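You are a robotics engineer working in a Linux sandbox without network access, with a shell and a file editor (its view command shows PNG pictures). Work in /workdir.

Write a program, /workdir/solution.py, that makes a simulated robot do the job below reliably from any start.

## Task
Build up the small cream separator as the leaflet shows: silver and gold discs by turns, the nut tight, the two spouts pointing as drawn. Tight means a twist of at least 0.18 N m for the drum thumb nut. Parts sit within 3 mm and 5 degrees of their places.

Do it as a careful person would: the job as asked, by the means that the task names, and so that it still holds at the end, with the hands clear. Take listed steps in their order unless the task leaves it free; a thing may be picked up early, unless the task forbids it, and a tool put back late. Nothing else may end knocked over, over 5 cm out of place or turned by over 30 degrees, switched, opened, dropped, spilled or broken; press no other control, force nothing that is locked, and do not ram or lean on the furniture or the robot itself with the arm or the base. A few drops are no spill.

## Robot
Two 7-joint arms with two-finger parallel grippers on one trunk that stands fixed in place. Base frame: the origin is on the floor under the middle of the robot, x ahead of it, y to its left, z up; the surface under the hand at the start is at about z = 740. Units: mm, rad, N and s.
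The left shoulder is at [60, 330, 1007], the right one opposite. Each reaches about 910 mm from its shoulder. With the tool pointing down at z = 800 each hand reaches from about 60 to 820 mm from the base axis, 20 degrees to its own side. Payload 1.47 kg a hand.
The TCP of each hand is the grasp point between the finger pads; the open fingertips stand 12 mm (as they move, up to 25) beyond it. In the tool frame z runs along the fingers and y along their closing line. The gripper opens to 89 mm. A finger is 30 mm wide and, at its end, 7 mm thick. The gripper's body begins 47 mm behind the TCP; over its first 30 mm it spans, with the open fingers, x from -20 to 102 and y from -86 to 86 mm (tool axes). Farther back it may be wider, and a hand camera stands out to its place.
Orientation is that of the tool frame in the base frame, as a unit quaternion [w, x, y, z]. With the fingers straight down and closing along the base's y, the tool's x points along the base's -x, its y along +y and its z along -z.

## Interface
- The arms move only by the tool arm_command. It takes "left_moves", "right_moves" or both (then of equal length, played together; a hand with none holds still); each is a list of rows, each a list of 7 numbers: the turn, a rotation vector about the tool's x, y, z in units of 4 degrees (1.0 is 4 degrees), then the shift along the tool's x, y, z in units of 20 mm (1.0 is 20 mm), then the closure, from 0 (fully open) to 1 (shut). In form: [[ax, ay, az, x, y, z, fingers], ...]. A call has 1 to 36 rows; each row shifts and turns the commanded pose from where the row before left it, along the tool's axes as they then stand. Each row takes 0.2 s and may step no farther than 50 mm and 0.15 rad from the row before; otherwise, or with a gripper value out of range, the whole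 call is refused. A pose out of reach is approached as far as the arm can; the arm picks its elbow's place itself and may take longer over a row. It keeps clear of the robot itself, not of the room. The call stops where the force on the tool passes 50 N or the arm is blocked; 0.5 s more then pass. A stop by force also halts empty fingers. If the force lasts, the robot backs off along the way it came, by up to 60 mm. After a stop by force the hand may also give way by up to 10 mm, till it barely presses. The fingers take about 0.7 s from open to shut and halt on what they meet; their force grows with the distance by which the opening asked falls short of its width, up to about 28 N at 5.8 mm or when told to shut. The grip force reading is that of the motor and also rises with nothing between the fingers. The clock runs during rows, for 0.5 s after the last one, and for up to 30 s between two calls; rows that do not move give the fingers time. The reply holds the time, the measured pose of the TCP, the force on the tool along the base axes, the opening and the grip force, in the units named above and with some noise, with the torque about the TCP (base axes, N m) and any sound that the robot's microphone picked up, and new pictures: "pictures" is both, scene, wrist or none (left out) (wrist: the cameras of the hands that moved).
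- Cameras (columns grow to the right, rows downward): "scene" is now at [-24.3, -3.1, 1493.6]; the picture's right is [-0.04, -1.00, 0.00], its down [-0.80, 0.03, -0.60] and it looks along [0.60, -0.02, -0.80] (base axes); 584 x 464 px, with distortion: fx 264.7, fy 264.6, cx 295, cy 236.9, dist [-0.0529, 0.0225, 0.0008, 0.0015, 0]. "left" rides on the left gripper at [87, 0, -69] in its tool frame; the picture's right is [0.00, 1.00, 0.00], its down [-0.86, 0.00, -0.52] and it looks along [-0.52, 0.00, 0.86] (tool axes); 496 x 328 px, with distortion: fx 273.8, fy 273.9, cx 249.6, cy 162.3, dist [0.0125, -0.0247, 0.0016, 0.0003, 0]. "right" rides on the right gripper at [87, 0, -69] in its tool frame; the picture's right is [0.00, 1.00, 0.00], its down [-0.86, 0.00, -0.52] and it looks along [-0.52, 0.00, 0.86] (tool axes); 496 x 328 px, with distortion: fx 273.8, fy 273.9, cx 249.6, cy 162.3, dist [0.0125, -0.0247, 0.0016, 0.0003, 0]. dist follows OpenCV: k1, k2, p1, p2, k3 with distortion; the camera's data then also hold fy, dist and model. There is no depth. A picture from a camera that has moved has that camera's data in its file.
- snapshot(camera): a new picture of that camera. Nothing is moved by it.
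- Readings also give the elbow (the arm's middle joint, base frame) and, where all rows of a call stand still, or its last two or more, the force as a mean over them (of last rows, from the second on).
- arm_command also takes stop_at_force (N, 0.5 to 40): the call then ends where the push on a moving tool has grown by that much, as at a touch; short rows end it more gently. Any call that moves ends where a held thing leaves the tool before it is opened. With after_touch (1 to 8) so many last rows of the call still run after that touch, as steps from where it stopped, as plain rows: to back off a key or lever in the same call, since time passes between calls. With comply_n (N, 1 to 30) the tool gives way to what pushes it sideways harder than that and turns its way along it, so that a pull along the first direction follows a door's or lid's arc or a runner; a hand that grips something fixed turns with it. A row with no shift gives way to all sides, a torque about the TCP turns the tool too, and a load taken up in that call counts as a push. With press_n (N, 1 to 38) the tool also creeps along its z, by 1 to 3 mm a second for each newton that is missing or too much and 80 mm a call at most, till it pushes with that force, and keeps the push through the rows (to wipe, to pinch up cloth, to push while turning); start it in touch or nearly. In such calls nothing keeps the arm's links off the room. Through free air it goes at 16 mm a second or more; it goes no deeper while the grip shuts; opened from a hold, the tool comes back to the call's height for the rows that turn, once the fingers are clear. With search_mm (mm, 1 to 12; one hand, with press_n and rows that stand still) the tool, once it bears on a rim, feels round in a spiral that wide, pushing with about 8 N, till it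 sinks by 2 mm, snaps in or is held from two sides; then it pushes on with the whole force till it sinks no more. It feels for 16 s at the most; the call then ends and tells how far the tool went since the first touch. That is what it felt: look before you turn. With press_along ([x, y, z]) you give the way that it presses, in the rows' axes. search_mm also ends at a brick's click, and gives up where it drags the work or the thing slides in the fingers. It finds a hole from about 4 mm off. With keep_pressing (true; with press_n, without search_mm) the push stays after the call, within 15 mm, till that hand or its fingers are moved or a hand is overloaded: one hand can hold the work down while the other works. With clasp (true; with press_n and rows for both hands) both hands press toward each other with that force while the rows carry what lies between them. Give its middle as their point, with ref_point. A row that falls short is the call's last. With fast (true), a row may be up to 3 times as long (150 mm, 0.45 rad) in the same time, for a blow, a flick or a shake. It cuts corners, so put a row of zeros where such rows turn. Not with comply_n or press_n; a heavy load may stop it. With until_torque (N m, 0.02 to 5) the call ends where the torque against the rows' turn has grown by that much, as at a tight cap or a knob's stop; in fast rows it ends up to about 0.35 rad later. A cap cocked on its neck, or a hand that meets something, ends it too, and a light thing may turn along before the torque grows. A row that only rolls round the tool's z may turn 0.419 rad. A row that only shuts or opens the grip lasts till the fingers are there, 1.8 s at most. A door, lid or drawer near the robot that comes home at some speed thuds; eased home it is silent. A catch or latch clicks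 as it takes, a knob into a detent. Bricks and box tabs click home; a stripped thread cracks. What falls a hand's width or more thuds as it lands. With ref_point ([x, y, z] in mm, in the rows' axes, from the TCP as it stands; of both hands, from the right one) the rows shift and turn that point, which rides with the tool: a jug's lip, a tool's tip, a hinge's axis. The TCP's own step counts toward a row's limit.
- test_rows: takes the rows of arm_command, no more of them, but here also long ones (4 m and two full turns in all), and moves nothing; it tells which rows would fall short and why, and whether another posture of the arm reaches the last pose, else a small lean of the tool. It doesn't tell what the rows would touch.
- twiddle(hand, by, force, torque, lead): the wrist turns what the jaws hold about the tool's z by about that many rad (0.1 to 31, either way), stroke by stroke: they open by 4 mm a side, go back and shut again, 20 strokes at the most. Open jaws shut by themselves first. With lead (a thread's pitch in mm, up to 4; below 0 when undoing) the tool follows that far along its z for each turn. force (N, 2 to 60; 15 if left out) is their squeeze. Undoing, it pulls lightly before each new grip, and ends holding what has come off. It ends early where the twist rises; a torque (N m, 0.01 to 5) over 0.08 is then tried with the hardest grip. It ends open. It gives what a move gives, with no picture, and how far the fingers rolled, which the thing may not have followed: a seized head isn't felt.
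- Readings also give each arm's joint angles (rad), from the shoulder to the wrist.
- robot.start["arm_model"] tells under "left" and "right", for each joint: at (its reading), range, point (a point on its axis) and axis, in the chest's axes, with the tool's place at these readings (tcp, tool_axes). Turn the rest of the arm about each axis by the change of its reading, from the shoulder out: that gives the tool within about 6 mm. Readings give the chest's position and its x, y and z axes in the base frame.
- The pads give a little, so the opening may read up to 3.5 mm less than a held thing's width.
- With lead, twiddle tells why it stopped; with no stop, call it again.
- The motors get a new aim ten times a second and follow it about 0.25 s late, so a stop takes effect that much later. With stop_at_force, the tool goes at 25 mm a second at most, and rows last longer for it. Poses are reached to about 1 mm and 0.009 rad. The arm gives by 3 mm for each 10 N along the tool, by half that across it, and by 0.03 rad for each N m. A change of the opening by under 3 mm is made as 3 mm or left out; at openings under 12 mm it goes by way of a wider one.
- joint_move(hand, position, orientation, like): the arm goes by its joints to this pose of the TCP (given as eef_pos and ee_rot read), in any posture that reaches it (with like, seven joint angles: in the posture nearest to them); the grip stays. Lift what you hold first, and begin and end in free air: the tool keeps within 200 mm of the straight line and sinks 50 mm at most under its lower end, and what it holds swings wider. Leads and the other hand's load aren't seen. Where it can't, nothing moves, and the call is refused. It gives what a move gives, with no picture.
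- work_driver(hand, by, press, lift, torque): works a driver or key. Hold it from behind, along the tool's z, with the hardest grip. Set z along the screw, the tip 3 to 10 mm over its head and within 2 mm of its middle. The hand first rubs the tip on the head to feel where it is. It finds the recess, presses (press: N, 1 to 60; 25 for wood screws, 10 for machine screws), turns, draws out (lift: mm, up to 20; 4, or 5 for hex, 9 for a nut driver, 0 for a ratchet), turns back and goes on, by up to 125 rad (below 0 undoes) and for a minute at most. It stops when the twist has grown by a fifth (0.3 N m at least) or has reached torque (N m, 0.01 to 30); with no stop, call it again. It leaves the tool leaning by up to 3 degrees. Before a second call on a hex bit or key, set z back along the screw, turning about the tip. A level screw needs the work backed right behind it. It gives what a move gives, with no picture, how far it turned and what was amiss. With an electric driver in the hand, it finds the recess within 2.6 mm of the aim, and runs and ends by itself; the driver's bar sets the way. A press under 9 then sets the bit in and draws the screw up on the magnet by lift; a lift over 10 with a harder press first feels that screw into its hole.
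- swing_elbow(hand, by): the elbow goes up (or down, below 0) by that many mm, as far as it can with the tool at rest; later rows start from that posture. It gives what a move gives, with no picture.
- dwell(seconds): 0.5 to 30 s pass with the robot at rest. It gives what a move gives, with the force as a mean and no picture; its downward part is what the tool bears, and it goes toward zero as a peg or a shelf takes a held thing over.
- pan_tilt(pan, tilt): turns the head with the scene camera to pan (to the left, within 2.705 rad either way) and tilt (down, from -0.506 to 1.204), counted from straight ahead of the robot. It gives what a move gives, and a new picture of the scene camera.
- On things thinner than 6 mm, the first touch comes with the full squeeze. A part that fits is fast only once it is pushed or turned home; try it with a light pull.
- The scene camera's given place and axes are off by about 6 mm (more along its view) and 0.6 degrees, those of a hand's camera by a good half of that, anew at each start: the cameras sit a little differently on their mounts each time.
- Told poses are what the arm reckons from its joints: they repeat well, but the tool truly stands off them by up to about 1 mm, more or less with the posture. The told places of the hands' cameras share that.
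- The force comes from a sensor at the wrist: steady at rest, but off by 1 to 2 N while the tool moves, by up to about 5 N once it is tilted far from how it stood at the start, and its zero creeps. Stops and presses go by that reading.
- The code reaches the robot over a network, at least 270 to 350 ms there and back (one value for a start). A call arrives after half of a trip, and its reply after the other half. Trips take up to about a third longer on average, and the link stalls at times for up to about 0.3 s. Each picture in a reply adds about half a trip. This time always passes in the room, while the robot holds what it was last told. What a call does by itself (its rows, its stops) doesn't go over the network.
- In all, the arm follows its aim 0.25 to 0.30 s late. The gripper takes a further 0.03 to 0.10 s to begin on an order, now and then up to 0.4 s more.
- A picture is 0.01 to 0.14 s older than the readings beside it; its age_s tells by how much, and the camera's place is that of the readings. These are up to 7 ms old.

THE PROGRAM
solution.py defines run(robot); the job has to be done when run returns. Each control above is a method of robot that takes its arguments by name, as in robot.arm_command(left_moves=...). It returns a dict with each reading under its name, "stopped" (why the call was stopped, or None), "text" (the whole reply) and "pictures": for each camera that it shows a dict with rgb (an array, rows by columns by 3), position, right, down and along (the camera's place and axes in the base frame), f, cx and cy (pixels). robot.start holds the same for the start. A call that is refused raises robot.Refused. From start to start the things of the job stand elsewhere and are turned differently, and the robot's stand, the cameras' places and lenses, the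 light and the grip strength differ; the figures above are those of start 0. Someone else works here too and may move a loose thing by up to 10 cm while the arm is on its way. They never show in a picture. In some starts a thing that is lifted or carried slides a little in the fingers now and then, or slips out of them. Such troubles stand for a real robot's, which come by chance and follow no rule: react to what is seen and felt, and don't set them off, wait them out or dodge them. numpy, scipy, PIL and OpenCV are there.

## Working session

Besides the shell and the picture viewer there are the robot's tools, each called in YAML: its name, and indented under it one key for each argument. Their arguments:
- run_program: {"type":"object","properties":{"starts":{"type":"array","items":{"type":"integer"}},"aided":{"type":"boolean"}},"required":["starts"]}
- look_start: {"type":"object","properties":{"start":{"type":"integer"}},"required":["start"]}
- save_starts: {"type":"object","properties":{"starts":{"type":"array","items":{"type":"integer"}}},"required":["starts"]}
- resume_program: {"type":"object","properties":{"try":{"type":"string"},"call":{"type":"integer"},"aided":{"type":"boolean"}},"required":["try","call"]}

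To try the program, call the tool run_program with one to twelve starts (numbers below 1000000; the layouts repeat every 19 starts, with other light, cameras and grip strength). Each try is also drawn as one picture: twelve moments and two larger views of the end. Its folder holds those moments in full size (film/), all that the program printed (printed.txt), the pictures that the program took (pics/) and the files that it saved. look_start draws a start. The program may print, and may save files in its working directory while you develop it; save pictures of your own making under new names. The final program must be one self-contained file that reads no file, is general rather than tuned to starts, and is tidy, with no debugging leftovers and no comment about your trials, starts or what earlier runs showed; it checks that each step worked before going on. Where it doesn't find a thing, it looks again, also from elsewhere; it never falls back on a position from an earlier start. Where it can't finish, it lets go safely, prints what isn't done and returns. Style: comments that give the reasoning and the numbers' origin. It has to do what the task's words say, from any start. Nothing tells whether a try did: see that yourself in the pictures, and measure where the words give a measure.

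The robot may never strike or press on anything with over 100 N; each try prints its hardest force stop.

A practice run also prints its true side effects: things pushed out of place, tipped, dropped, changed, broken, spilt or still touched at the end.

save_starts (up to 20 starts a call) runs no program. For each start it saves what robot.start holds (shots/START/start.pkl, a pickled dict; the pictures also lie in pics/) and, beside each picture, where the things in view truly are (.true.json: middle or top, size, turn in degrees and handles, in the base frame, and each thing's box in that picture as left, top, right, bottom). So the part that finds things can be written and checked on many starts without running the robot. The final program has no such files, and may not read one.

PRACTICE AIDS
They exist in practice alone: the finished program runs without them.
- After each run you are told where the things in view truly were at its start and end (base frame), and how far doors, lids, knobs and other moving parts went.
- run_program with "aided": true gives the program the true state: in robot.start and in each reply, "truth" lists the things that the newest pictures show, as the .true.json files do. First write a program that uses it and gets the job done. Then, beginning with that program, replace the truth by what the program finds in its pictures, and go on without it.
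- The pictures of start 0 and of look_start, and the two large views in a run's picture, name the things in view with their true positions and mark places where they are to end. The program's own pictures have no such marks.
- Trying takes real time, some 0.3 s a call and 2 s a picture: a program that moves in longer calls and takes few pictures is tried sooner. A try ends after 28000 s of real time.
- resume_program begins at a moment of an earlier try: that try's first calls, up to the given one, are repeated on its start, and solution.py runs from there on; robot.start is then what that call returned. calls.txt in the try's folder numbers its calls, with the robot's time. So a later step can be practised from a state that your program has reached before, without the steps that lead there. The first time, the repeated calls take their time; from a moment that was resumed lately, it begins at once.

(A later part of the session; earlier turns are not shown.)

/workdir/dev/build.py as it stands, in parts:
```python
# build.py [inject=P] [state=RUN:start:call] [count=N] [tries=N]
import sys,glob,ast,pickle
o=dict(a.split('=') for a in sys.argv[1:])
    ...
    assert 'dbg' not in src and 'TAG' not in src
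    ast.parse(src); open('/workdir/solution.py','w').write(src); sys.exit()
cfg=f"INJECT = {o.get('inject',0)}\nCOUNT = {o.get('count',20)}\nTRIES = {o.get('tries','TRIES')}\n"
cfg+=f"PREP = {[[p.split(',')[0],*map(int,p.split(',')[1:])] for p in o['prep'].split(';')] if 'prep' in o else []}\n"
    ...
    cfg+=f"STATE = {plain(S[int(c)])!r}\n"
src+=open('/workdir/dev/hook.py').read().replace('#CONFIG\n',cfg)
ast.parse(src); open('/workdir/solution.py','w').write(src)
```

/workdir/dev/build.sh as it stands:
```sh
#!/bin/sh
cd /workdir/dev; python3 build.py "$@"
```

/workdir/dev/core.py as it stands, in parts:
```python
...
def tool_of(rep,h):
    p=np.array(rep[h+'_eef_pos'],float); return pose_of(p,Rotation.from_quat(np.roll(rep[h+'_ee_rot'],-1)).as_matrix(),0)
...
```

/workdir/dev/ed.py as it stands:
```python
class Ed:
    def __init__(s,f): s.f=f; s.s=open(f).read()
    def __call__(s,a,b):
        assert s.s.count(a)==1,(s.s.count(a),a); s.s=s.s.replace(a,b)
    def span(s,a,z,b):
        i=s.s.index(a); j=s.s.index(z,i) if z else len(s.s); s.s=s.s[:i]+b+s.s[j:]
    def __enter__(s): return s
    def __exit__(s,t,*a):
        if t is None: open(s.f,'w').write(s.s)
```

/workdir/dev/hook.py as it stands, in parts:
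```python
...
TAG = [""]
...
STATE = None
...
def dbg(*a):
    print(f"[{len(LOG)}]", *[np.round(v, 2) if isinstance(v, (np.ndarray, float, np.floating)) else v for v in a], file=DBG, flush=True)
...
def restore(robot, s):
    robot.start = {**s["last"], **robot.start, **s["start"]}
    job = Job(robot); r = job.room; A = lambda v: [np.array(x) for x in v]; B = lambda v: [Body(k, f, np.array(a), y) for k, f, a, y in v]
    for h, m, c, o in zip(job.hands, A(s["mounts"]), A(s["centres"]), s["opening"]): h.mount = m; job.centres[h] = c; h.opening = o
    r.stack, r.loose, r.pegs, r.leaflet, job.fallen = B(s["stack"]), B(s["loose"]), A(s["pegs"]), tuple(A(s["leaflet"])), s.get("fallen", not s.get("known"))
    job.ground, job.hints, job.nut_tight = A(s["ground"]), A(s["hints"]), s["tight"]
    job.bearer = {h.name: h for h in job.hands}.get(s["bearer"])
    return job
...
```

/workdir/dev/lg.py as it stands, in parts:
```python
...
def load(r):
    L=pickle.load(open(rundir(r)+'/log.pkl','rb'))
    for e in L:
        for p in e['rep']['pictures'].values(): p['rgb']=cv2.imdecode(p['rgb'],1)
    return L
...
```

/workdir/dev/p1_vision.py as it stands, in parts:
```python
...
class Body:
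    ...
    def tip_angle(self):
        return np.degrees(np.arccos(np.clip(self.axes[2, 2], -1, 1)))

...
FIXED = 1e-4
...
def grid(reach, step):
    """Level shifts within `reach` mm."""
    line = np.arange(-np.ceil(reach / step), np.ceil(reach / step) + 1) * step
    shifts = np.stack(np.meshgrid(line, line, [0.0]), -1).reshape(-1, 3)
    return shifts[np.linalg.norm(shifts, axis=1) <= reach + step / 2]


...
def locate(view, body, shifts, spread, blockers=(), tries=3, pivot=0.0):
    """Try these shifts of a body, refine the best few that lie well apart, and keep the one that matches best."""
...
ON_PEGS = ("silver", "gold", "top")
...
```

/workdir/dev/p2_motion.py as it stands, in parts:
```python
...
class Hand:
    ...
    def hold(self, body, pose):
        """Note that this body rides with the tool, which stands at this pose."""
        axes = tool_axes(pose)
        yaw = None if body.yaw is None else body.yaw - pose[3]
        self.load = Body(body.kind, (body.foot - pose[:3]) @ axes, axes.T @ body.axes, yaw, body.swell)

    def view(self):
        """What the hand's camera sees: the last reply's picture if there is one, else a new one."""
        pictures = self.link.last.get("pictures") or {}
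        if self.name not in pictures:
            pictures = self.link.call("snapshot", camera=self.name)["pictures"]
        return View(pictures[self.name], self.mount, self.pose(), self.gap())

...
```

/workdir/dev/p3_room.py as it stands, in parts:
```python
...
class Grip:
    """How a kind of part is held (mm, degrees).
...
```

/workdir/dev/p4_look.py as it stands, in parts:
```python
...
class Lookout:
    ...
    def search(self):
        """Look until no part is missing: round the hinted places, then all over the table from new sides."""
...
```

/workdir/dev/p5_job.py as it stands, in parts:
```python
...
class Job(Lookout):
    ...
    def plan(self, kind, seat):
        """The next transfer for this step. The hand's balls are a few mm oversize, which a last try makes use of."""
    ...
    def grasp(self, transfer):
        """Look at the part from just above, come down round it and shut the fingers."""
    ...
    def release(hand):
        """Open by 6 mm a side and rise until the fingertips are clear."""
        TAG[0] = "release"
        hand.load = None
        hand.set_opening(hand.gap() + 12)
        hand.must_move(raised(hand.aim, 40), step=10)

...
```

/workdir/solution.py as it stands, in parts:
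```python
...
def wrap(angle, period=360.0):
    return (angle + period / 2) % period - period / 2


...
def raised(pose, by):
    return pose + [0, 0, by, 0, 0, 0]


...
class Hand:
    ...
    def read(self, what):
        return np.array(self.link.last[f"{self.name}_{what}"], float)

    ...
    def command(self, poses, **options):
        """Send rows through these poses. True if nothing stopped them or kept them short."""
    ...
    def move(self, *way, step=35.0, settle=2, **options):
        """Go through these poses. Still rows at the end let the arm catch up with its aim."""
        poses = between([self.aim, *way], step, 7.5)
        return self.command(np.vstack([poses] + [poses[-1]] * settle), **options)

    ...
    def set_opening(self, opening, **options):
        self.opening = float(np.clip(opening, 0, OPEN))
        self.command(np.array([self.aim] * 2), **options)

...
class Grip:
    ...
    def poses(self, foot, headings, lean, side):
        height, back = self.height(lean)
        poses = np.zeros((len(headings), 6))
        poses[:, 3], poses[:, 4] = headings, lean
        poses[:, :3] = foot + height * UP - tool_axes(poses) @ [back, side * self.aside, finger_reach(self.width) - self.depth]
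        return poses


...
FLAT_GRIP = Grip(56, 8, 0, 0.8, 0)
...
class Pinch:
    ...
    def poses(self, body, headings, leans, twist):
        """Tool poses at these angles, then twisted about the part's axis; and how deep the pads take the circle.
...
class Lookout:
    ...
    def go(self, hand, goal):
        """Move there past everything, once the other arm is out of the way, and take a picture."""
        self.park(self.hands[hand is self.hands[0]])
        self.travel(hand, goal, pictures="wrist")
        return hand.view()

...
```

View /workdir/tmp/a.png

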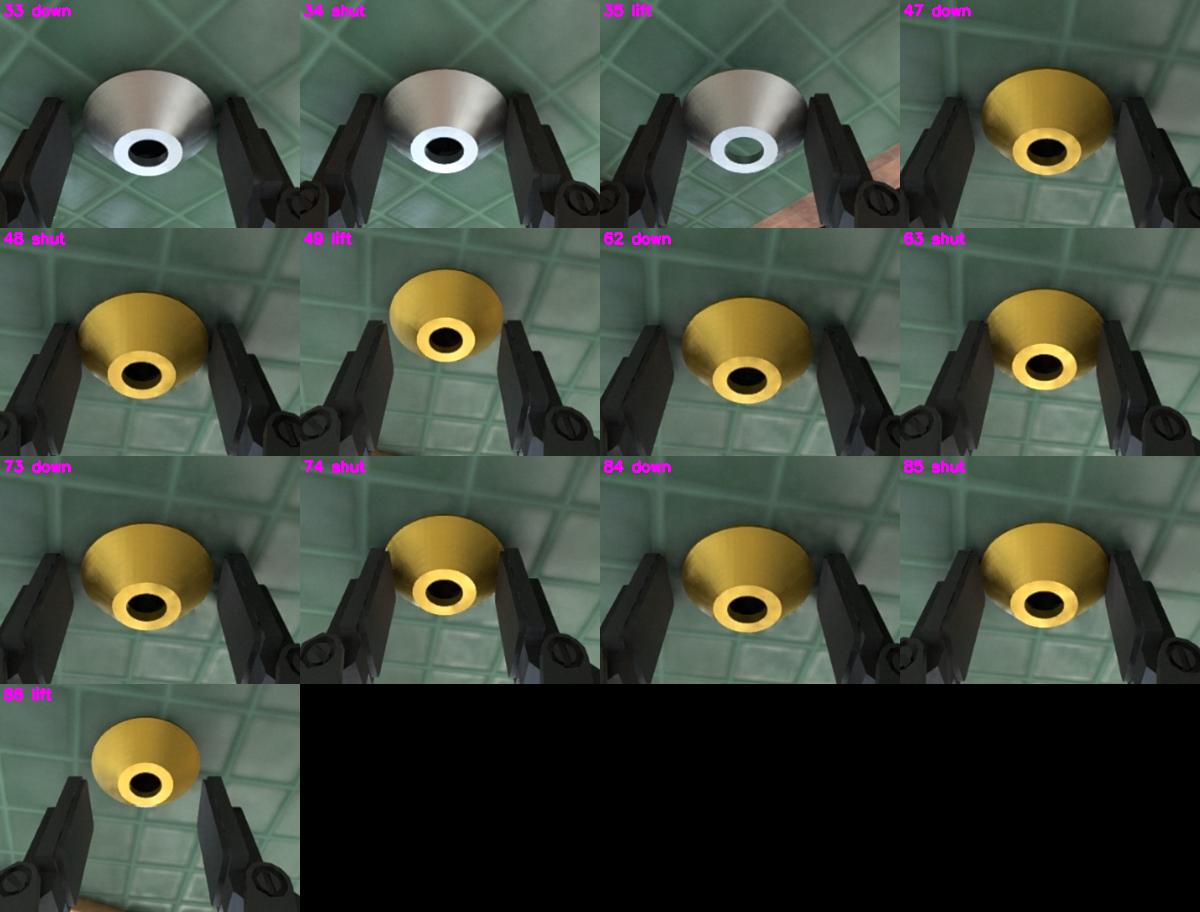

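```bash
cd /workdir/dev; python3 - <<'E'
from ed import Ed
with Ed('build.py') as r:
    r("ast.parse(src); open('/workdir/solution.py','w').write(src)\n" if False else "src+=open('/workdir/dev/hook.py').read().replace('#CONFIG\\n',cfg)\n","src+=open('/workdir/dev/hook.py').read().replace('#CONFIG\\n',cfg)\nif 'exp' in o: src+=open('/workdir/dev/'+o['exp']).read()\n")
E
cat > x1.txt <<'E'
def _dev(robot):
    job = restore(robot, STATE); body = [b for b in job.room.loose if b.kind == "gold" and b.foot[2] < 745][0]
    hand = job.hands[0]; TAG[0] = "x"
    def truth():
        t = [t for t in job.link.last["truth"] if t["name"] == "cone disc"]
        return min(t, key=lambda t: np.linalg.norm(np.array(t["centre"])[:2] - body.foot[:2]))
    hand.opening = 64
    job.go(hand, raised(FLAT_GRIP.poses(body.foot, np.array([0.0]), 0, 0)[0], 25))
    for press, ask in ((0, 48), (8, 48), (8, 53), (0, 53), (16, 50)):
        for turn in (0, 8, 15, 23):
            t = truth(); body.foot[:2] = t["centre"][:2]
            heading = wrap(t["yaw"] + turn, 30)
            pose = FLAT_GRIP.poses(body.foot, np.array([heading]), 0, 0)[0]
            hand.opening = 62
            hand.move(raised(pose, 25), raised(pose, 3), step=8)
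            hand.move(raised(pose, -5), step=1, stop_at_force=2.5)
            z = hand.pose()[2] - pose[2]
            if press:
                hand.command(np.array([hand.aim] * 4), press_n=press)
                f0 = hand.read("wrist_force")[2]
                hand.opening = ask
                hand.command(np.array([hand.aim] * 5), press_n=press)
            else:
                f0 = 0; hand.set_opening(ask)
            gap, ff, f1, z1 = hand.gap(), hand.read("finger_force"), hand.read("wrist_force")[2], hand.pose()[2] - pose[2]
            a = hand.move(raised(pose, 6), step=1.5)
            b = a and hand.move(raised(pose, 12), raised(pose, 12) + [-50, 0, 0, 0, 0, 0], raised(pose, 12), step=25, pictures="wrist")
            t2 = truth() if b else None
            dbg("press", press, "ask", ask, "turn", turn, "z", z, z1, "F", f0, f1, "gap", gap, ff, "->", a, b, hand.gap(), t2 and (t2["foot_top_z"][0], t2["tilt"]))
            hand.move(raised(pose, 0), step=4)
            hand.opening = 64
            hand.move(hand.aim, hand.aim, raised(pose, 25), step=10, settle=2, pictures="wrist")
E
./build.sh state=18:19:43 exp=x1.txt
```

```text
(no output)
```

resume_program:
  try: "runs/018_start19"
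  call: 84
  aided: true

```text
start 19: the program ran to its end; ended at 667 s after 147 calls; force stops 0; side effects: none; picture: runs/019_start19/film.png
truly, at the start (base frame, mm): drum base middle [410.0, 112.0, 779.0], turned 74.0 degrees; cone disc middle [485.0, 314.0, 771.0], turned -110.0 degrees; cone disc middle [431.0, 426.0, 771.0], turned -110.0 degrees; cone disc middle [372.0, 261.0, 771.0], turned -110.0 degrees; cone disc middle [455.0, 231.0, 771.0], turned -110.0 degrees; cone disc middle [402.0, 343.0, 771.0], turned -110.0 degrees; top disc middle [514.0, 396.0, 775.0], turned -110.0 degrees; drum hood middle [409.0, -40.0, 770.0], turned -78.0 degrees; milk spout middle [408.0, -219.0, 759.0], turned -87.0 degrees; cream spout middle [589.0, -114.0, 760.0], turned 176.0 degrees; float chamber middle [492.0, -398.0, 762.0], turned -10.0 degrees; float middle [641.0, -352.0, 752.0], turned 78.0 degrees; milk tank middle [798.0, 233.0, 794.0], turned 46.0 degrees; drum thumb nut middle [525.0, 149.0, 746.0], turned -61.0 degrees; peg board middle [443.0, 328.0, 760.0], turned -110.0 degrees; separator stand crank middle [652.0, 0.0, 781.0], turned to 0.0 degrees (shut 0.0, open 360.0)
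truly, at the end (base frame, mm): drum base middle [550.0, 0.0, 874.0], turned 88.0 degrees; cone disc middle [485.0, 314.0, 771.0], turned -110.0 degrees; cone disc middle [660.0, 327.0, 748.0], turned -94.0 degrees; cone disc middle [550.0, -1.0, 854.0], turned -137.0 degrees; cone disc middle [455.0, 231.0, 771.0], turned -110.0 degrees; cone disc middle [402.0, 343.0, 771.0], turned -110.0 degrees; top disc middle [514.0, 396.0, 775.0], turned -110.0 degrees; drum hood middle [409.0, -40.0, 770.0], turned -78.0 degrees; milk spout middle [408.0, -219.0, 759.0], turned -87.0 degrees; cream spout middle [589.0, -114.0, 760.0], turned 176.0 degrees; float chamber middle [492.0, -398.0, 762.0], turned -10.0 degrees; float middle [641.0, -352.0, 752.0], turned 78.0 degrees; milk tank middle [842.0, 281.0, 794.0], turned 109.0 degrees; drum thumb nut middle [525.0, 149.0, 746.0], turned -61.0 degrees; peg board middle [443.0, 328.0, 760.0], turned -110.0 degrees
truly, parts that move: separator stand crank turns from 0 (shut) to 360 (open) degrees: 0 at the start, 0 to 0 on the way, 0 at the end
calls 147 cpu 2.0
```

```bash
cd /workdir; cut -c1-200 runs/019_start19/dbg.txt | grep -v TEXT; head -3 runs/018_start19/calls.txt; sed -n 40,44p runs/018_start19/calls.txt;  tail -2 runs/018_start19/calls.txt
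```

```text
[5] press 0 ask 48 turn 0 z -0.79 0.11 F 0 4.1 gap 55.5 20.2 -> False False 48.0 None
[12] press 0 ask 48 turn 8 z 4.11 4.91 F 0 4.3 gap 48.0 1.6 -> True True 47.7 (740.0, 0)
[19] press 0 ask 48 turn 15 z 4.21 5.01 F 0 2.7 gap 48.0 0.0 -> True True 48.0 (740.0, 0)
[26] press 0 ask 48 turn 23 z -0.99 5.81 F 0 4.6 gap 46.5 4.6 -> True True 47.7 (740.0, 0)
[33] press 8 ask 48 turn 0 z -1.09 0.01 F 7.8 8.6 gap 55.5 23.7 -> False False 45.3 None
[41] press 8 ask 48 turn 8 z 3.81 4.91 F 6.5 1.1 gap 48.0 1.1 -> True True 47.7 (740.0, 0)
[49] press 8 ask 48 turn 15 z 3.91 4.71 F 5.9 2.4 gap 48.0 1.4 -> True True 47.7 (740.0, 0)
[57] press 8 ask 48 turn 23 z -1.09 -0.09 F 7.7 8.0 gap 55.2 21.3 -> True False 48.3 None
[65] press 8 ask 53 turn 0 z 3.71 2.31 F 5.6 7.1 gap 53.1 0.1 -> True True 53.1 (740.0, 0)
[73] press 8 ask 53 turn 8 z 3.01 1.41 F 5.5 8.5 gap 54.0 2.6 -> True True 53.1 (740.0, 0)
[81] press 8 ask 53 turn 15 z 4.21 1.11 F 5.1 8.0 gap 53.7 0.7 -> True True 54.0 (744.0, 4)
[89] press 8 ask 53 turn 23 z -1.19 0.61 F 6.7 8.7 gap 54.9 16.3 -> True True 54.9 (747.0, 0)
[96] press 0 ask 53 turn 0 z 2.41 2.71 F 0 1.9 gap 52.8 0.2 -> True True 52.8 (740.0, 0)
[103] press 0 ask 53 turn 8 z 4.51 5.01 F 0 3.0 gap 52.8 0.0 -> True True 52.8 (740.0, 0)
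[110] press 0 ask 53 turn 15 z -1.09 0.31 F 0 3.2 gap 54.0 2.1 -> True True 54.0 (751.0, 0)
[116] press 0 ask 53 turn 23 z -0.49 0.11 F 0 1.2 gap 55.2 0.2 -> False False 54.0 None
[123] press 16 ask 50 turn 0 z 4.31 2.61 F 11.7 16.3 gap 52.5 16.7 -> False False 46.8 None
[130] press 16 ask 50 turn 8 z 3.91 2.31 F 11.6 15.4 gap 51.9 3.9 -> False False 50.7 None
[138] press 16 ask 50 turn 15 z 4.71 0.81 F 11.2 17.0 gap 54.0 17.8 -> True False 49.5 None
[145] press 16 ask 50 turn 23 z -1.19 -0.09 F 15.6 15.5 gap 55.2 16.4 -> False False 48.9 None
1 3.9 s joint_move
2 7.8 s joint_move
3 9.2 s pan_tilt
40 167.3 s arm_command
41 169.4 s arm_command
42 173.9 s arm_command
43 175.2 s arm_command
44 179.2 s arm_command
145 528.3 s arm_command
146 532.5 s arm_command
```

```bash
cd /workdir/dev; cat > x1.txt <<'E'
def _dev(robot):
    job = restore(robot, STATE); body = [b for b in job.room.loose if b.kind == "gold" and b.foot[2] < 745][0]
    hand = job.hands[0]; TAG[0] = "x"
    def truth():
        t = [t for t in job.link.last["truth"] if t["name"] == "cone disc"]
        return min(t, key=lambda t: np.linalg.norm(np.array(t["centre"])[:2] - body.foot[:2]))
    hand.opening = 64
    job.go(hand, raised(FLAT_GRIP.poses(body.foot, np.array([0.0]), 0, 0)[0], 25))
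    for extra, ask in product((0, 2, 4.5), (53.5, 52, 50)):
        for turn in (0, 8, 15, 23):
            t = truth(); body.foot[:2] = t["centre"][:2]
            body.foot[:2] = locate(hand.view(), body, grid(4, 1), (2, 2, 0.05, FIXED, FIXED, 0.3)).foot[:2]
            heading = wrap(t["yaw"] + turn, 30)
            pose = FLAT_GRIP.poses(body.foot, np.array([heading]), 0, 0)[0]
            hand.move(raised(pose, 25), raised(pose, 3), step=6, settle=3)
            hand.move(raised(pose, -5), step=1, stop_at_force=4)
            z = hand.pose()[2] - pose[2]
            if extra: hand.move(raised(hand.aim, -extra), step=1)
            f0 = hand.read("wrist_force")[2]; hand.set_opening(ask)
            gap, ff, f1, z1 = hand.gap(), hand.read("finger_force"), hand.read("wrist_force")[2], hand.pose()[2] - pose[2]
            a = hand.move(raised(pose, 6), step=1.5)
            b = a and hand.move(raised(pose, 12), raised(pose, 12) + [-50, 0, 0, 0, 0, 0], raised(pose, 12), step=25, pictures="wrist")
            t2 = truth() if b else None
            dbg("extra", extra, "ask", ask, "turn", turn, "z", z, z1, "F", f0, f1, "gap", gap, ff, "->", a, b, hand.gap(), t2 and (t2["foot_top_z"][0], t2["tilt"]))
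            hand.move(raised(pose, 1), step=4)
            hand.opening = 64
            hand.move(hand.aim, hand.aim, hand.aim, raised(pose, 25), step=10, settle=2, pictures="wrist")
E
./build.sh state=18:19:43 exp=x1.txt
```

```text
(no output)
```

resume_program:
  try: "runs/018_start19"
  call: 84
  aided: true

```text
start 19: the program ran to its end; ended at 924 s after 259 calls; force stops 0; side effects: none; picture: runs/020_start19/film.png
truly, at the start (base frame, mm): drum base middle [410.0, 112.0, 779.0], turned 74.0 degrees; cone disc middle [485.0, 314.0, 771.0], turned -110.0 degrees; cone disc middle [431.0, 426.0, 771.0], turned -110.0 degrees; cone disc middle [372.0, 261.0, 771.0], turned -110.0 degrees; cone disc middle [455.0, 231.0, 771.0], turned -110.0 degrees; cone disc middle [402.0, 343.0, 771.0], turned -110.0 degrees; top disc middle [514.0, 396.0, 775.0], turned -110.0 degrees; drum hood middle [409.0, -40.0, 770.0], turned -78.0 degrees; milk spout middle [408.0, -219.0, 759.0], turned -87.0 degrees; cream spout middle [589.0, -114.0, 760.0], turned 176.0 degrees; float chamber middle [492.0, -398.0, 762.0], turned -10.0 degrees; float middle [641.0, -352.0, 752.0], turned 78.0 degrees; milk tank middle [798.0, 233.0, 794.0], turned 46.0 degrees; drum thumb nut middle [525.0, 149.0, 746.0], turned -61.0 degrees; peg board middle [443.0, 328.0, 760.0], turned -110.0 degrees; separator stand crank middle [652.0, 0.0, 781.0], turned to 0.0 degrees (shut 0.0, open 360.0)
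truly, at the end (base frame, mm): drum base middle [550.0, 0.0, 874.0], turned 88.0 degrees; cone disc middle [485.0, 314.0, 771.0], turned -110.0 degrees; cone disc middle [665.0, 352.0, 748.0], turned -108.0 degrees; cone disc middle [550.0, -1.0, 854.0], turned -137.0 degrees; cone disc middle [455.0, 231.0, 771.0], turned -110.0 degrees; cone disc middle [402.0, 343.0, 771.0], turned -110.0 degrees; top disc middle [514.0, 396.0, 775.0], turned -110.0 degrees; drum hood middle [409.0, -40.0, 770.0], turned -78.0 degrees; milk spout middle [408.0, -219.0, 759.0], turned -87.0 degrees; cream spout middle [589.0, -114.0, 760.0], turned 176.0 degrees; float chamber middle [492.0, -398.0, 762.0], turned -10.0 degrees; float middle [641.0, -352.0, 752.0], turned 78.0 degrees; milk tank middle [812.0, 241.0, 794.0], turned 56.0 degrees; drum thumb nut middle [525.0, 149.0, 746.0], turned -61.0 degrees; peg board middle [443.0, 328.0, 760.0], turned -110.0 degrees
truly, parts that move: separator stand crank turns from 0 (shut) to 360 (open) degrees: 0 at the start, 0 to 0 on the way, 0 at the end
calls 259 cpu 3.5
```

```bash
cd /workdir; cut -c1-200 runs/020_start19/dbg.txt | grep -v TEXT
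```

```text
[5] extra 0 ask 53.5 turn 0 z -1.69 0.11 F 0.4 3.2 gap 55.5 17.9 -> False False 53.7 None
[12] extra 0 ask 53.5 turn 8 z 3.81 4.31 F 2.3 3.0 gap 54.0 0.2 -> True True 54.0 (740.0, 0)
[19] extra 0 ask 53.5 turn 15 z 3.01 3.11 F 1.5 2.3 gap 54.0 0.0 -> True True 54.0 (740.0, 0)
[25] extra 0 ask 53.5 turn 23 z -1.89 5.51 F 0.5 7.6 gap 47.7 9.2 -> False False 54.3 None
[32] extra 0 ask 52 turn 0 z 4.01 4.61 F 1.8 1.8 gap 52.5 0.0 -> True True 52.5 (740.0, 0)
[39] extra 0 ask 52 turn 8 z 4.21 4.81 F 3.2 2.9 gap 52.5 0.1 -> True True 52.5 (740.0, 0)
[46] extra 0 ask 52 turn 15 z -1.69 0.51 F 0.6 2.8 gap 54.0 18.0 -> True True 54.0 (750.0, 0)
[52] extra 0 ask 52 turn 23 z -1.79 3.41 F 0.1 7.6 gap 50.4 6.0 -> False False 51.6 None
[59] extra 0 ask 50 turn 0 z 3.91 4.31 F 2.5 3.2 gap 49.5 0.3 -> True True 49.5 (740.0, 0)
[66] extra 0 ask 50 turn 8 z -1.59 4.01 F 1.1 -0.2 gap 50.7 0.0 -> True True 50.7 (740.0, 0)
[73] extra 0 ask 50 turn 15 z -1.89 0.31 F 0.4 2.8 gap 54.0 18.4 -> True True 54.0 (751.0, 0)
[80] extra 0 ask 50 turn 23 z -1.89 3.61 F 0.6 1.4 gap 50.4 1.0 -> True True 49.5 (740.0, 0)
[88] extra 2 ask 53.5 turn 0 z 3.81 3.91 F 4.0 4.3 gap 53.1 0.0 -> True True 53.1 (740.0, 0)
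[96] extra 2 ask 53.5 turn 8 z -1.89 0.31 F 2.6 7.5 gap 54.9 18.0 -> True True 54.9 (750.0, 0)
[103] extra 2 ask 53.5 turn 15 z -1.79 0.41 F 3.5 5.9 gap 54.0 26.7 -> False False 54.0 None
[110] extra 2 ask 53.5 turn 23 z -1.89 0.11 F 3.7 6.1 gap 55.2 18.1 -> False False 53.7 None
[118] extra 2 ask 52 turn 0 z 3.71 3.41 F 3.9 4.8 gap 51.9 0.3 -> True True 51.9 (740.0, 0)
[126] extra 2 ask 52 turn 8 z -1.69 0.31 F 2.6 7.2 gap 54.9 16.4 -> True True 54.9 (750.0, 0)
[134] extra 2 ask 52 turn 15 z -1.69 0.21 F 2.9 6.1 gap 54.0 15.8 -> True True 54.0 (750.0, 0)
[141] extra 2 ask 52 turn 23 z -1.79 0.21 F 2.9 6.6 gap 55.2 17.0 -> False False 51.9 None
[148] extra 2 ask 50 turn 0 z -1.79 0.01 F 3.7 6.2 gap 56.1 15.9 -> False False 50.7 None
[155] extra 2 ask 50 turn 8 z -1.99 0.71 F 3.9 7.4 gap 53.7 17.5 -> False False 50.1 None
[163] extra 2 ask 50 turn 15 z -1.69 0.41 F 3.7 6.9 gap 54.0 18.3 -> True True 54.0 (750.0, 0)
[170] extra 2 ask 50 turn 23 z -1.99 6.71 F 2.9 11.4 gap 45.3 5.6 -> False False 54.0 None
[177] extra 4.5 ask 53.5 turn 0 z -1.89 -0.09 F 7.3 9.1 gap 55.5 17.5 -> False False 53.1 None
[184] extra 4.5 ask 53.5 turn 8 z -1.59 0.11 F 6.5 9.4 gap 54.9 18.4 -> False False 53.7 None
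[191] extra 4.5 ask 53.5 turn 15 z -1.79 0.11 F 6.2 11.2 gap 54.0 27.2 -> False False 54.0 None
[198] extra 4.5 ask 53.5 turn 23 z -1.79 0.01 F 7.1 8.6 gap 55.2 16.8 -> False False 54.9 None
[205] extra 4.5 ask 52 turn 0 z -1.99 0.11 F 7.3 8.9 gap 55.5 17.8 -> False False 52.5 None
[212] extra 4.5 ask 52 turn 8 z -1.79 0.91 F 7.1 9.5 gap 54.0 18.2 -> False False 51.9 None
[220] extra 4.5 ask 52 turn 15 z -1.79 0.21 F 7.4 11.4 gap 54.0 16.3 -> True True 54.0 (749.0, 1)
[227] extra 4.5 ask 52 turn 23 z -1.69 0.21 F 7.2 9.0 gap 55.2 16.5 -> False False 51.9 None
[234] extra 4.5 ask 50 turn 0 z -1.99 0.01 F 7.2 8.4 gap 56.1 18.4 -> False False 50.4 None
[242] extra 4.5 ask 50 turn 8 z -1.69 3.81 F 7.1 18.0 gap 49.5 23.0 -> True True 54.0 (749.0, 0)
[250] extra 4.5 ask 50 turn 15 z -1.69 0.31 F 7.4 10.9 gap 54.0 16.2 -> True True 54.0 (750.0, 0)
[257] extra 4.5 ask 50 turn 23 z -1.89 0.21 F 6.5 10.4 gap 55.2 15.9 -> False False 50.4 None
```

```bash
cd /workdir/dev; cat > t2.py <<'E'
from rz2 import *
L=load('20:19')
for e in L[:40]:
    r=e['rep']; t=[t for t in r.get('truth',[]) if t['name']=='cone disc' and t['centre'][0]>600]
    p=tool_of(r,'left')
    print(e['n'],p,r['left_finger_gap'],r['left_wrist_force'],(r['stopped'] or '')[:50],t and r['pictures'] and (t[0]['centre'],t[0]['yaw']))
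E
python3 t2.py
```

```text
1 [660.3  320.4  785.7   -0.11   0.11   0.  ] 63.3 [0.1, -0.4, 0.0]  ([661.0, 320.0, 748.0], -111.0)
2 [660.8  320.5  764.8    9.06   0.11  -0.12] 63.3 [-0.3, -0.6, 0.0]  {}
3 [661.3  320.3  760.4    9.06   0.11  -0.01] 63.3 [0.1, 0.0, 0.4] stopped in row 8 (left hand): the force on the too {}
4 [661.9  320.3  762.2    9.06   0.23  -0.02] 55.5 [-1.0, -0.2, 3.2]  {}
5 [659.8  321.   766.9    9.06  -0.12  -0.11] 53.7 [-0.1, -0.5, -0.2] stopped in row 5 (left hand): the held thing left  {}
6 [660.7  321.   763.6    9.06  -0.01  -0.11] 54.0 [-0.2, 0.1, 2.2]  {}
7 [661.   321.4  786.9    9.06  -0.01  -0.11] 63.9 [0.0, -0.8, -0.1]  ([661.0, 321.0, 748.0], -111.0)
8 [661.8  321.8  766.5  -12.86   0.47  -0.06] 63.9 [0.4, -0.2, 2.6]  {}
9 [662.3  321.5  765.9  -12.86   1.05  -0.11] 63.9 [-0.6, -0.1, 2.3] stopped in row 7 (left hand): the force on the too {}
10 [661.8  321.8  766.4  -12.86   0.54   0.29] 54.0 [0.0, 0.3, 3.0]  {}
11 [659.9  322.4  767.8  -13.21  -0.46  -0.05] 54.0 [0.7, 0.1, 2.3]  {}
12 [659.4  322.   773.1  -13.32  -0.82   0.13] 54.0 [0.2, -0.2, 0.0]  ([661.0, 321.0, 748.0], -111.0)
13 [662.   322.3  765.6  -12.86   0.56   0.18] 54.0 [-1.0, -0.1, 4.8]  {}
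14 [660.1  322.   785.1  -13.21  -0.8   -0.09] 63.9 [0.2, -0.2, -0.1]  ([661.0, 321.0, 748.0], -111.0)
15 [661.5  322.5  766.5   -5.84   0.35  -0.1 ] 63.9 [0.3, 0.3, 4.0]  {}
16 [663.1  322.8  765.1   -5.84   1.5   -0.15] 63.9 [-0.6, -0.2, 1.5] stopped in row 8 (left hand): the force on the too {}
17 [663.6  322.7  765.2   -5.84   1.38  -0.16] 54.0 [0.5, -0.6, 2.3]  {}
18 [660.6  322.   767.5   -5.84  -0.01   0.23] 54.0 [0.1, -0.6, 0.8]  {}
19 [660.2  321.9  773.7   -5.84  -0.24   0.22] 54.0 [0.1, -0.4, -0.2]  ([661.0, 321.0, 748.0], -111.0)
20 [662.7  322.   765.9   -5.85   0.68   0.15] 54.0 [-0.4, -0.2, 3.7]  {}
21 [660.3  321.7  786.2   -5.96  -0.34  -0.13] 63.9 [0.0, -0.5, -0.2]  ([661.0, 321.0, 748.0], -111.0)
22 [660.1  321.9  764.2    2.06  -0.35  -0.22] 63.9 [-0.3, -0.3, -0.2]  {}
23 [660.3  322.   760.2    2.06  -0.35  -0.11] 63.9 [-0.6, -0.2, 0.5] stopped in row 8 (left hand): the force on the too {}
24 [661.7  322.5  767.6    1.83   0.34  -0.12] 47.7 [-0.5, 0.0, 7.6] stopped in row 2 (left hand): the held thing left  {}
25 [659.1  322.1  762.4    2.18  -0.69   0.01] 54.3 [0.1, 0.2, 2.5] stopped in row 3 (left hand): the held thing left  {}
26 [660.5  322.   763.     2.18  -0.35  -0.11] 54.3 [0.1, -0.1, 0.0]  {}
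27 [660.1  322.   787.1    2.18   0.23  -0.12] 64.5 [0.0, -0.5, -0.2]  ([662.0, 322.0, 748.0], -105.0)
28 [663.2  323.   766.5  -15.06   0.36  -0.07] 64.5 [0.2, -0.6, 3.0]  {}
29 [663.   323.1  766.1  -15.06   0.83  -0.12] 64.5 [-0.4, -0.3, 1.8] stopped in row 4 (left hand): the force on the too {}
30 [662.   322.8  766.7  -15.06   0.55   0.19] 52.5 [0.0, -0.4, 1.8]  {}
31 [661.5  322.6  768.3  -14.95  -0.45  -0.06] 52.5 [-0.7, -0.4, 1.8]  {}
32 [661.4  322.5  773.6  -14.95  -0.7    0.02] 52.5 [0.1, -0.7, -0.1]  ([662.0, 322.0, 748.0], -105.0)
33 [663.7  322.9  766.1  -14.95   0.45   0.06] 52.5 [0.0, -0.3, 4.1]  {}
34 [661.8  322.6  786.3  -14.95  -0.45  -0.06] 64.5 [0.3, -0.1, 0.1]  ([662.0, 322.0, 748.0], -105.0)
35 [663.9  323.2  766.7   -7.22   0.33   0.25] 64.5 [0.0, -0.2, 3.4]  {}
36 [664.6  323.9  766.3   -7.     0.68   0.16] 64.5 [0.7, 0.4, 3.2] stopped in row 7 (left hand): the force on the too {}
37 [663.7  323.3  766.9   -6.77   0.22   0.13] 52.5 [0.7, 0.3, 2.9]  {}
38 [661.8  323.   768.3   -7.    -0.45  -0.14] 52.5 [0.5, 0.2, 3.2]  {}
39 [660.3  322.2  772.3   -7.22  -1.15   0.04] 52.5 [-0.1, -0.5, -0.3]  ([662.0, 322.0, 748.0], -105.0)
40 [663.1  322.4  766.    -7.11   0.57   0.04] 52.5 [-0.4, 0.2, 5.2]  {}
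```

```bash
cd /workdir/dev; python3 - <<'E'
from ed import Ed
with Ed('p3_room.py') as r:
    r('''        self.leaflet = self.latest = None
''','''        self.leaflet = self.latest = None
        self.rim_turn = 0.0
''')
    r('''    ends, allowed = hand''','''    if grip is FLAT_GRIP:
        headings += wrap(room.rim_turn - headings, 30)
    ends, allowed = hand''')
with Ed('p5_job.py') as r:
    r('''"""Look at the part from just above, come down round it and shut the fingers."""''','''"""Look at the part from just above, come down round it and shut the fingers. False if it has to be tried anew."""''')
    r('''        if not hand.move(raised(pose, 2 * (grip is FLAT_GRIP)), step=4, stop_at_force=7, pictures="wrist") and hand.aim[2] > pose[2] + 3:
''','''        if not hand.move(pose, step=4, stop_at_force=7, pictures="wrist") and hand.aim[2] > pose[2] + 3:
''')
    r('''            hand.move(raised(pose, -5), step=1, stop_at_force=2.5, pictures="wrist")
''','''            # Feel for the table, and bear on it with about 4 N so that both fingertips lie on it.
            hand.move(raised(pose, -8), step=1, stop_at_force=4)
            hand.move(raised(hand.aim, -2), step=1, pictures="wrist")
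''')
    r('''        if abs(hand.gap() - grip.width) > (2.5''','''        view = hand.view()
        if grip is FLAT_GRIP and not self.comes_up(hand, pose):
            return False
        if abs(hand.gap() - grip.width) > (2.5''')
    r('''        view = hand.view()
        seen = locate(view, body, grid(5, 1), (1, 1, 0.02''','''        seen = locate(view, body, grid(5, 1), (1, 1, 0.02''')
    r('''        self.room.loose.remove(body)

    @staticmethod
    def follow_trough''','''        self.room.loose.remove(body)
        return True

    def comes_up(self, hand, pose):
        """Whether a flat disc follows the fingers by 10 mm; if not, they let go.

        Its rim is 1.5 mm high and has twelve flats, and only on a flat does it
        hold. They can't be seen, so the hand is turned a little for each try.
        """
        least = FLAT_GRIP.width - 3
        if hand.gap() > least and hand.move(raised(pose, 10), step=1.5) and hand.gap() > least:
            return True
        dbg("stays down")
        self.room.rim_turn += 7
        self.release(hand)
        return False

    @staticmethod
    def follow_trough''')
    r('''        for _ in range(5):
            self.search()
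            transfer = self.plan(kind, seat)
            self.grasp(transfer)
''','''        for _ in range(12):
            self.search()
            transfer = self.plan(kind, seat)
            if not self.grasp(transfer):
                continue
''')
with Ed('p3_room.py') as r:
    r('FLAT_GRIP = Grip(56, 8, 0, 0.8, 0)','FLAT_GRIP = Grip(56, 8, 1, 0.8, 0)')
E
./build.sh state=14:19:41 count=3 prep="silver,0,0,25;gold,0,0,25;silver,0,0,25,0" tries=4
```

```text
(no output)
```

resume_program:
  try: "runs/014_start19"
  call: 41
  aided: true

```text
start 19: the program ran to its end; ended at 488 s after 102 calls; force stops 0; side effects: none; picture: runs/021_start19/film.png
truly, at the start (base frame, mm): drum base middle [410.0, 112.0, 779.0], turned 74.0 degrees; cone disc middle [485.0, 314.0, 771.0], turned -110.0 degrees; cone disc middle [431.0, 426.0, 771.0], turned -110.0 degrees; cone disc middle [372.0, 261.0, 771.0], turned -110.0 degrees; cone disc middle [455.0, 231.0, 771.0], turned -110.0 degrees; cone disc middle [402.0, 343.0, 771.0], turned -110.0 degrees; top disc middle [514.0, 396.0, 775.0], turned -110.0 degrees; drum hood middle [409.0, -40.0, 770.0], turned -78.0 degrees; milk spout middle [408.0, -219.0, 759.0], turned -87.0 degrees; cream spout middle [589.0, -114.0, 760.0], turned 176.0 degrees; float chamber middle [492.0, -398.0, 762.0], turned -10.0 degrees; float middle [641.0, -352.0, 752.0], turned 78.0 degrees; milk tank middle [798.0, 233.0, 794.0], turned 46.0 degrees; drum thumb nut middle [525.0, 149.0, 746.0], turned -61.0 degrees; peg board middle [443.0, 328.0, 760.0], turned -110.0 degrees; separator stand crank middle [652.0, 0.0, 781.0], turned to 0.0 degrees (shut 0.0, open 360.0)
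truly, at the end (base frame, mm): drum base middle [550.0, 0.0, 874.0], turned 88.0 degrees; cone disc middle [550.0, 0.0, 864.0], turned -139.0 degrees; cone disc middle [550.0, 1.0, 859.0], turned -169.0 degrees; cone disc middle [551.0, 0.0, 854.0], turned -139.0 degrees; cone disc middle [455.0, 231.0, 771.0], turned -110.0 degrees; cone disc middle [402.0, 343.0, 771.0], turned -110.0 degrees; top disc middle [514.0, 396.0, 775.0], turned -110.0 degrees; drum hood middle [409.0, -40.0, 770.0], turned -78.0 degrees; milk spout middle [408.0, -219.0, 759.0], turned -87.0 degrees; cream spout middle [589.0, -114.0, 760.0], turned 176.0 degrees; float chamber middle [492.0, -398.0, 762.0], turned -10.0 degrees; float middle [641.0, -352.0, 752.0], turned 78.0 degrees; milk tank middle [798.0, 233.0, 794.0], turned 46.0 degrees; drum thumb nut middle [525.0, 149.0, 746.0], turned -61.0 degrees; separator stand crank middle [652.0, 0.0, 781.0], turned to 0.0 degrees (shut 0.0, open 360.0); separator leaflet middle [840.0, -218.0, 873.0], turned -90.0 degrees
truly, parts that move: separator stand crank turns from 0 (shut) to 360 (open) degrees: 0 at the start, 0 to 0 on the way, 0 at the end
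calls 102 cpu 33.9
```

```bash
cd /workdir; cut -c1-150 runs/021_start19/dbg.txt | grep -v -E "strays|look|down [01]|shut"
```

```text
[0] ===== silver left [371.69 261.38 777.08  -2.43   0.     0.  ] [400.    80.   765.   -51.33   0.     0.  ] 0
[4] gap 54.3 16.6 [ 0.  -0.3  0.3]
[8] swung [ 0.8   0.5   0.4  -0.   -0.05  0.1 ] 54.3 0.34
[10] search ['silver'] [400.  80. 740.] 0
[14]   measure silver [398.66  80.78 748.65] tip 1.26 low -0.21 0.96
[14] ===== gold left [431.11 426.83 777.08  14.61   0.     0.  ] [660.   320.   765.    14.04   0.     0.  ] 0
[18] gap 55.5 22.1 [-0.1 -0.4  0.2]
[22] swung [-0.1   0.8  -0.6   0.21  0.09 -0.24] 55.5 0.32
[24] search ['gold'] [660. 320. 740.] 0
[28]   measure gold [660.67 322.69 748.57] tip 0.19 low 0.23 0.97
[28] no prep
[28] ===== silver left [398.48  80.8  763.09 -60.     0.     0.  ] [549.74   0.66 883.25 -33.93   0.     0.  ] -1055.09
[28] unwind [-47.38  46.93  74.03  92.88 -46.18  76.32 -86.8 ] [ 249.   460.2 1197.1]
[35] touch -4.44 -3.09 [-1.6  1.   4.9]
[36] gap 55.5 21.7 [-1.7  0.   9.1]
[37]   TEXT arm_command ['stopped in row 9 (left hand): the held thing left the tool; the commanded pose is now the measured one']
[37] stays down
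[39] ===== silver left [398.94  80.97 763.09 -53.     0.     0.  ] [549.74   0.66 883.25 -33.93   0.     0.  ] -1055.78
[44] touch -4.11 -2.69 [-1.4  1.5  5.3]
[45] gap 54.3 16.1 [-1.3  0.   8.7]
[47] held [-0.33 -0.41  0.1 ] tip 0.33 0.98 0.71 0.99 54.3
[48] held [-0.27 -0.64  0.22] tip 0.38 0.96 0.49 0.99 54.3
[49] held [-0.05 -0.71  0.36] tip 0.3 0.95 0.47 0.99 54.3
[52] placed -0.07 [-0.3 -0.1  0.1] 54.3
[55] check silver [ 0.    0.01 -0.89] tip 0.54 0.85 1.0
[55] ===== gold left [660.65 322.71 763.09   7.     0.     0.  ] [549.74   0.66 883.25 -33.93   0.     0.  ] -1056.07
[60] touch -4.19 -2.69 [-1.7 -0.7  3.6]
[61] gap 55.5 23.5 [ 0.6 -0.6  5.4]
[62]   TEXT arm_command ['stopped in row 8 (left hand): the held thing left the tool; the commanded pose is now the measured one']
[62] stays down
[64] ===== gold left [660.43 322.51 763.09  14.     0.     0.  ] [549.74   0.66 883.25 -33.93   0.     0.  ] -1055.36
[69] touch -4.46 -2.89 [-1.4  0.2  4.2]
[70] gap 55.5 21.1 [-0.4 -0.2  7. ]
[71]   TEXT arm_command ['stopped in row 8 (left hand): the held thing left the tool; the commanded pose is now the measured one']
[71] stays down
[73] ===== gold left [660.69 324.08 763.09  21.     0.     0.  ] [549.74   0.66 883.25 -33.93   0.     0.  ] -1054.68
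[78] touch -4.19 -2.69 [-1.3 -0.3  3.5]
[79] gap 54.0 17.8 [-1.5 -0.4  6.3]
[81] held [-0.   -0.15  0.26] tip 0.12 0.96 0.86 0.96 54.0
[82] held [-0.44 -0.08 -0.01] tip 0.33 0.98 0.74 0.96 54.0
[83] held [-0.69 -0.11  0.12] tip 0.32 0.98 0.55 0.96 54.0
[86] placed 0.23 [ 0.  -0.5 -0.3] 54.0
[89] check gold [0.   0.   0.86] tip 0.71 0.89 0.81
[89] ===== silver left [484.14 314.3  777.07  -2.13   0.     0.  ] [549.74   0.66 876.25 -33.93   0.     0.  ] -56.86
[93] gap 54.3 16.4 [ 0.1 -0.7  0.3]
[94] held [-0.13 -0.51  0.2 ] tip 0.88 0.97 0.86 0.94 54.3
[95] held [-0.51 -0.47  0.25] tip 1.08 0.98 0.84 0.94 54.3
[96] held [-0.47 -0.16  0.05] tip 0.98 0.98 0.63 0.94 54.3
[99] placed 0.42 [ 0.2 -0.3  0.1] 54.3
[102] check silver [0.   0.01 0.84] tip 0.45 0.91 1.0
```

```bash
cd /workdir/dev; python3 - <<'E'
from ed import Ed
with Ed('hook.py') as r:
    r("b.kind == kind and b.tip_angle() < 1][nth]","b.kind == kind and b.tip_angle() < 1 and (kind not in ON_PEGS or b.foot[2] > 750)][nth]")
E
./build.sh state=14:19:41 count=3 prep="silver,-40,75,45;gold,-40,75,45" tries=4
```

```text
(no output)
```

resume_program:
  try: "runs/014_start19"
  call: 41
  aided: true

```text
start 19: the program ran to its end; ended at 613 s after 121 calls; force stops 0; side effects: none; picture: runs/022_start19/film.png
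truly, at the start (base frame, mm): drum base middle [410.0, 112.0, 779.0], turned 74.0 degrees; cone disc middle [485.0, 314.0, 771.0], turned -110.0 degrees; cone disc middle [431.0, 426.0, 771.0], turned -110.0 degrees; cone disc middle [372.0, 261.0, 771.0], turned -110.0 degrees; cone disc middle [455.0, 231.0, 771.0], turned -110.0 degrees; cone disc middle [402.0, 343.0, 771.0], turned -110.0 degrees; top disc middle [514.0, 396.0, 775.0], turned -110.0 degrees; drum hood middle [409.0, -40.0, 770.0], turned -78.0 degrees; milk spout middle [408.0, -219.0, 759.0], turned -87.0 degrees; cream spout middle [589.0, -114.0, 760.0], turned 176.0 degrees; float chamber middle [492.0, -398.0, 762.0], turned -10.0 degrees; float middle [641.0, -352.0, 752.0], turned 78.0 degrees; milk tank middle [798.0, 233.0, 794.0], turned 46.0 degrees; drum thumb nut middle [525.0, 149.0, 746.0], turned -61.0 degrees; peg board middle [443.0, 328.0, 760.0], turned -110.0 degrees; separator stand crank middle [652.0, 0.0, 781.0], turned to 0.0 degrees (shut 0.0, open 360.0)
truly, at the end (base frame, mm): drum base middle [550.0, 0.0, 874.0], turned 88.0 degrees; cone disc middle [550.0, 0.0, 854.0], turned -137.0 degrees; cone disc middle [421.0, 26.0, 748.0], turned -149.0 degrees; cone disc middle [655.0, 327.0, 748.0], turned 136.0 degrees; cone disc middle [550.0, 0.0, 859.0], turned -131.0 degrees; cone disc middle [402.0, 343.0, 771.0], turned -110.0 degrees; top disc middle [514.0, 396.0, 775.0], turned -110.0 degrees; drum hood middle [409.0, -40.0, 770.0], turned -78.0 degrees; milk spout middle [407.0, -218.0, 759.0], turned -87.0 degrees; cream spout middle [589.0, -114.0, 760.0], turned 176.0 degrees; float chamber middle [492.0, -398.0, 762.0], turned -10.0 degrees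; float middle [641.0, -352.0, 752.0], turned 78.0 degrees; milk tank middle [798.0, 233.0, 794.0], turned 46.0 degrees; drum thumb nut middle [525.0, 149.0, 746.0], turned -61.0 degrees; peg board middle [443.0, 328.0, 760.0], turned -110.0 degrees
truly, parts that move: separator stand crank turns from 0 (shut) to 360 (open) degrees: 0 at the start, 0 to 0 on the way, 0 at the end
Trouble: the fingers met something over the silver disc.
Trouble: the fingers met something over the gold disc.
Trouble: the silver disc is not where it was.
Trouble: the silver disc is not where it was.
Trouble: the silver disc is not where it was.
Trouble: the silver disc is not where it was.
gave up silver
calls 121 cpu 51.8
```

```bash
cd /workdir; cut -c1-170 runs/022_start19/dbg.txt | grep -v -E "held|touch"
```

```text
[0] ===== silver left [377.08 257.95 781.56 -32.43 -40.     0.  ] [660.   320.   785.   -90.96  75.     0.  ] 0
[1] look silver [-0.7   0.6   0.16] 0.96 1.0
[3] down 0.99 0.61
[4] gap 54.3 16.7 [-0.2 -0.2  0. ]
[4] shut [-3.39  0.45 -0.  ] 0.45 0.07
[8] swung [ 0.3  -0.8   0.2  -0.29 -0.22  0.04] 54.3 114.94
[10] search ['silver'] [660. 320. 740.] 0
[11]   strays silver [([654.0, 329.0, 748.0], 0.94), ([563.0, 181.0, 748.0], 0.46), ([475.0, 61.0, 748.0], 0.75)]
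[14]   measure silver [654.33 327.7  749.57] tip 179.23 low 1.15 0.83
[14] ===== gold left [437.29 428.44 781.55  14.61 -40.     0.  ] [ 560.   -260.    785.     -4.72   75.      0.  ] 0
[14] unwind [-46.93  40.51  68.53  95.4  -39.3   71.68 -90.13] [ 236.   445.9 1217.1]
[17] look gold [-0.93 -0.14 -0.02] 0.92 0.87
[19] down 0.88 0.71
[20] gap 55.5 22.4 [-0.8 -0.3  0. ]
[20] shut [-0.8  -2.71  0.  ] 0.38 0.04
[24] swung [ 0.   -0.4  12.9   0.84 -0.04 -0.78] 55.5 115.03
[26] search ['gold'] [ 560. -260.  740.] 0
[29]   strays gold [([534.0, -107.0, 748.0], 0.93), ([533.0, -235.0, 748.0], 0.98), ([678.0, 7.0, 748.0], 0.54)]
[32]   measure gold [ 524.99 -241.87  749.2 ] tip 178.93 low 0.71 0.88
[32] ===== silver left [654.4  340.44 764.28 -90.    80.     0.  ] [620.   240.   768.19 -84.14 -40.     0.  ] 32.53
[34] look silver [ 0.15 -0.96  0.7 ] 0.51 1.0
[36] TROUBLE the fingers met something over the silver disc
[41] search ['silver'] [654.59 326.42 740.  ] 0
[42]   stock silver [654. 328. 762.] 0.84
[42] ===== silver left [484.14 314.3  777.07  -2.13   0.     0.  ] [549.74   0.66 875.25 -33.93   0.     0.  ] -56.86
[43] look silver [-0.07  0.43  0.03] 0.98 1.0
[45] down 0.99 0.82
[46] gap 54.3 16.6 [ 0.  -0.6  0.2]
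[46] shut [-0.18 -0.07  0.  ] 0.95 0.15
[52] placed 0.82 [ 0.4 -0.2 -0.2] 54.3
[55] check silver [-0.   -0.    0.24] tip 0.4 0.94 1.0
[55] ===== gold right [ 529.34 -240.85  770.64   15.    -40.      0.  ] [400.    80.   764.06 -54.69  80.     0.  ] 33.44
[57] look gold [ 0.42 -0.31 -0.59] 0.82 0.7
[59] down 0.62 0.32
[60] gap 55.5 22.0 [ 0.  -0.1  0.3]
[60] shut [ 3.15  0.2  -0.  ] 0.61 0.01
[64] swung [ 0.5  -0.1  15.74 -0.28 -0.16  0.2 ] 55.5 60.18
[66] search ['gold'] [400.  80. 740.] 0
[69]   strays gold [([421.0, 24.0, 748.0], 0.92), ([492.0, 320.0, 748.0], 0.47), ([426.0, 321.0, 748.0], 0.69)]
[71]   measure gold [419.94  26.65 749.75] tip 179.09 low 1.29 0.86
[71] ===== gold right [413.5   37.88 764.31 -60.    80.    -0.  ] [ 520.   -260.    768.19    8.64  -40.      0.  ] 34.14
[73] look gold [ 1.48 -1.11  0.3 ] 0.59 1.0
[75] TROUBLE the fingers met something over the gold disc
[80] search ['gold'] [421.22  25.6  740.  ] 0
[81]   stock gold [420.  26. 762.] 0.86
[81] ===== gold left [454.34 231.63 777.08 -14.02   0.     0.  ] [549.74   0.66 875.25 -33.93   0.     0.  ] -57.1
[82] look gold [ 0.36  0.08 -0.1 ] 0.97 0.98
[84] down 0.92 0.82
[85] gap 55.5 22.1 [ 0.1 -0.4  0.1]
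[85] shut [-0.15  0.42  0.  ] 0.87 0.12
[91] placed 0.52 [ 0.1 -0.3  0. ] 55.5
[94] check gold [-0.   -0.   -0.38] tip 0.42 0.92 0.82
[94] ===== silver left [654.29 327.57 777.03  -0.24   0.     0.  ] [549.74   0.66 876.25 -33.93   0.     0.  ] -56.83
[95] look silver [ 4.11  0.97 -0.04] 0.37 0.89
[95] TROUBLE the silver disc is not where it was
[100] search ['silver'] [654.29 327.57 740.  ] 0
[101]   stock silver [654. 327. 762.] 0.83
[101] ===== silver left [654.43 327.35 777.02  -0.26   0.     0.  ] [549.74   0.66 876.25 -33.93   0.     0.  ] -56.83
[102] look silver [ 5.47 -0.21  0.06] 0.3 0.91
[102] TROUBLE the silver disc is not where it was
[107] search ['silver'] [654.43 327.35 740.  ] 0
[108]   stock silver [654. 327. 762.] 0.8
[108] ===== silver left [654.34 327.13 777.02  -0.28   0.     0.  ] [549.74   0.66 876.25 -33.93   0.     0.  ] -56.83
[109] look silver [ 4.15  1.3  -0.17] 0.35 0.89
[109] TROUBLE the silver disc is not where it was
[114] search ['silver'] [654.34 327.13 740.  ] 0
[115]   stock silver [654. 327. 762.] 0.83
[115] ===== silver left [654.33 327.31 777.02  -0.27   0.     0.  ] [549.74   0.66 876.25 -33.93   0.     0.  ] -56.83
[116] look silver [ 4.93 -0.05 -0.1 ] 0.29 0.92
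[116] TROUBLE the silver disc is not where it was
[121] GAVE UP silver
```

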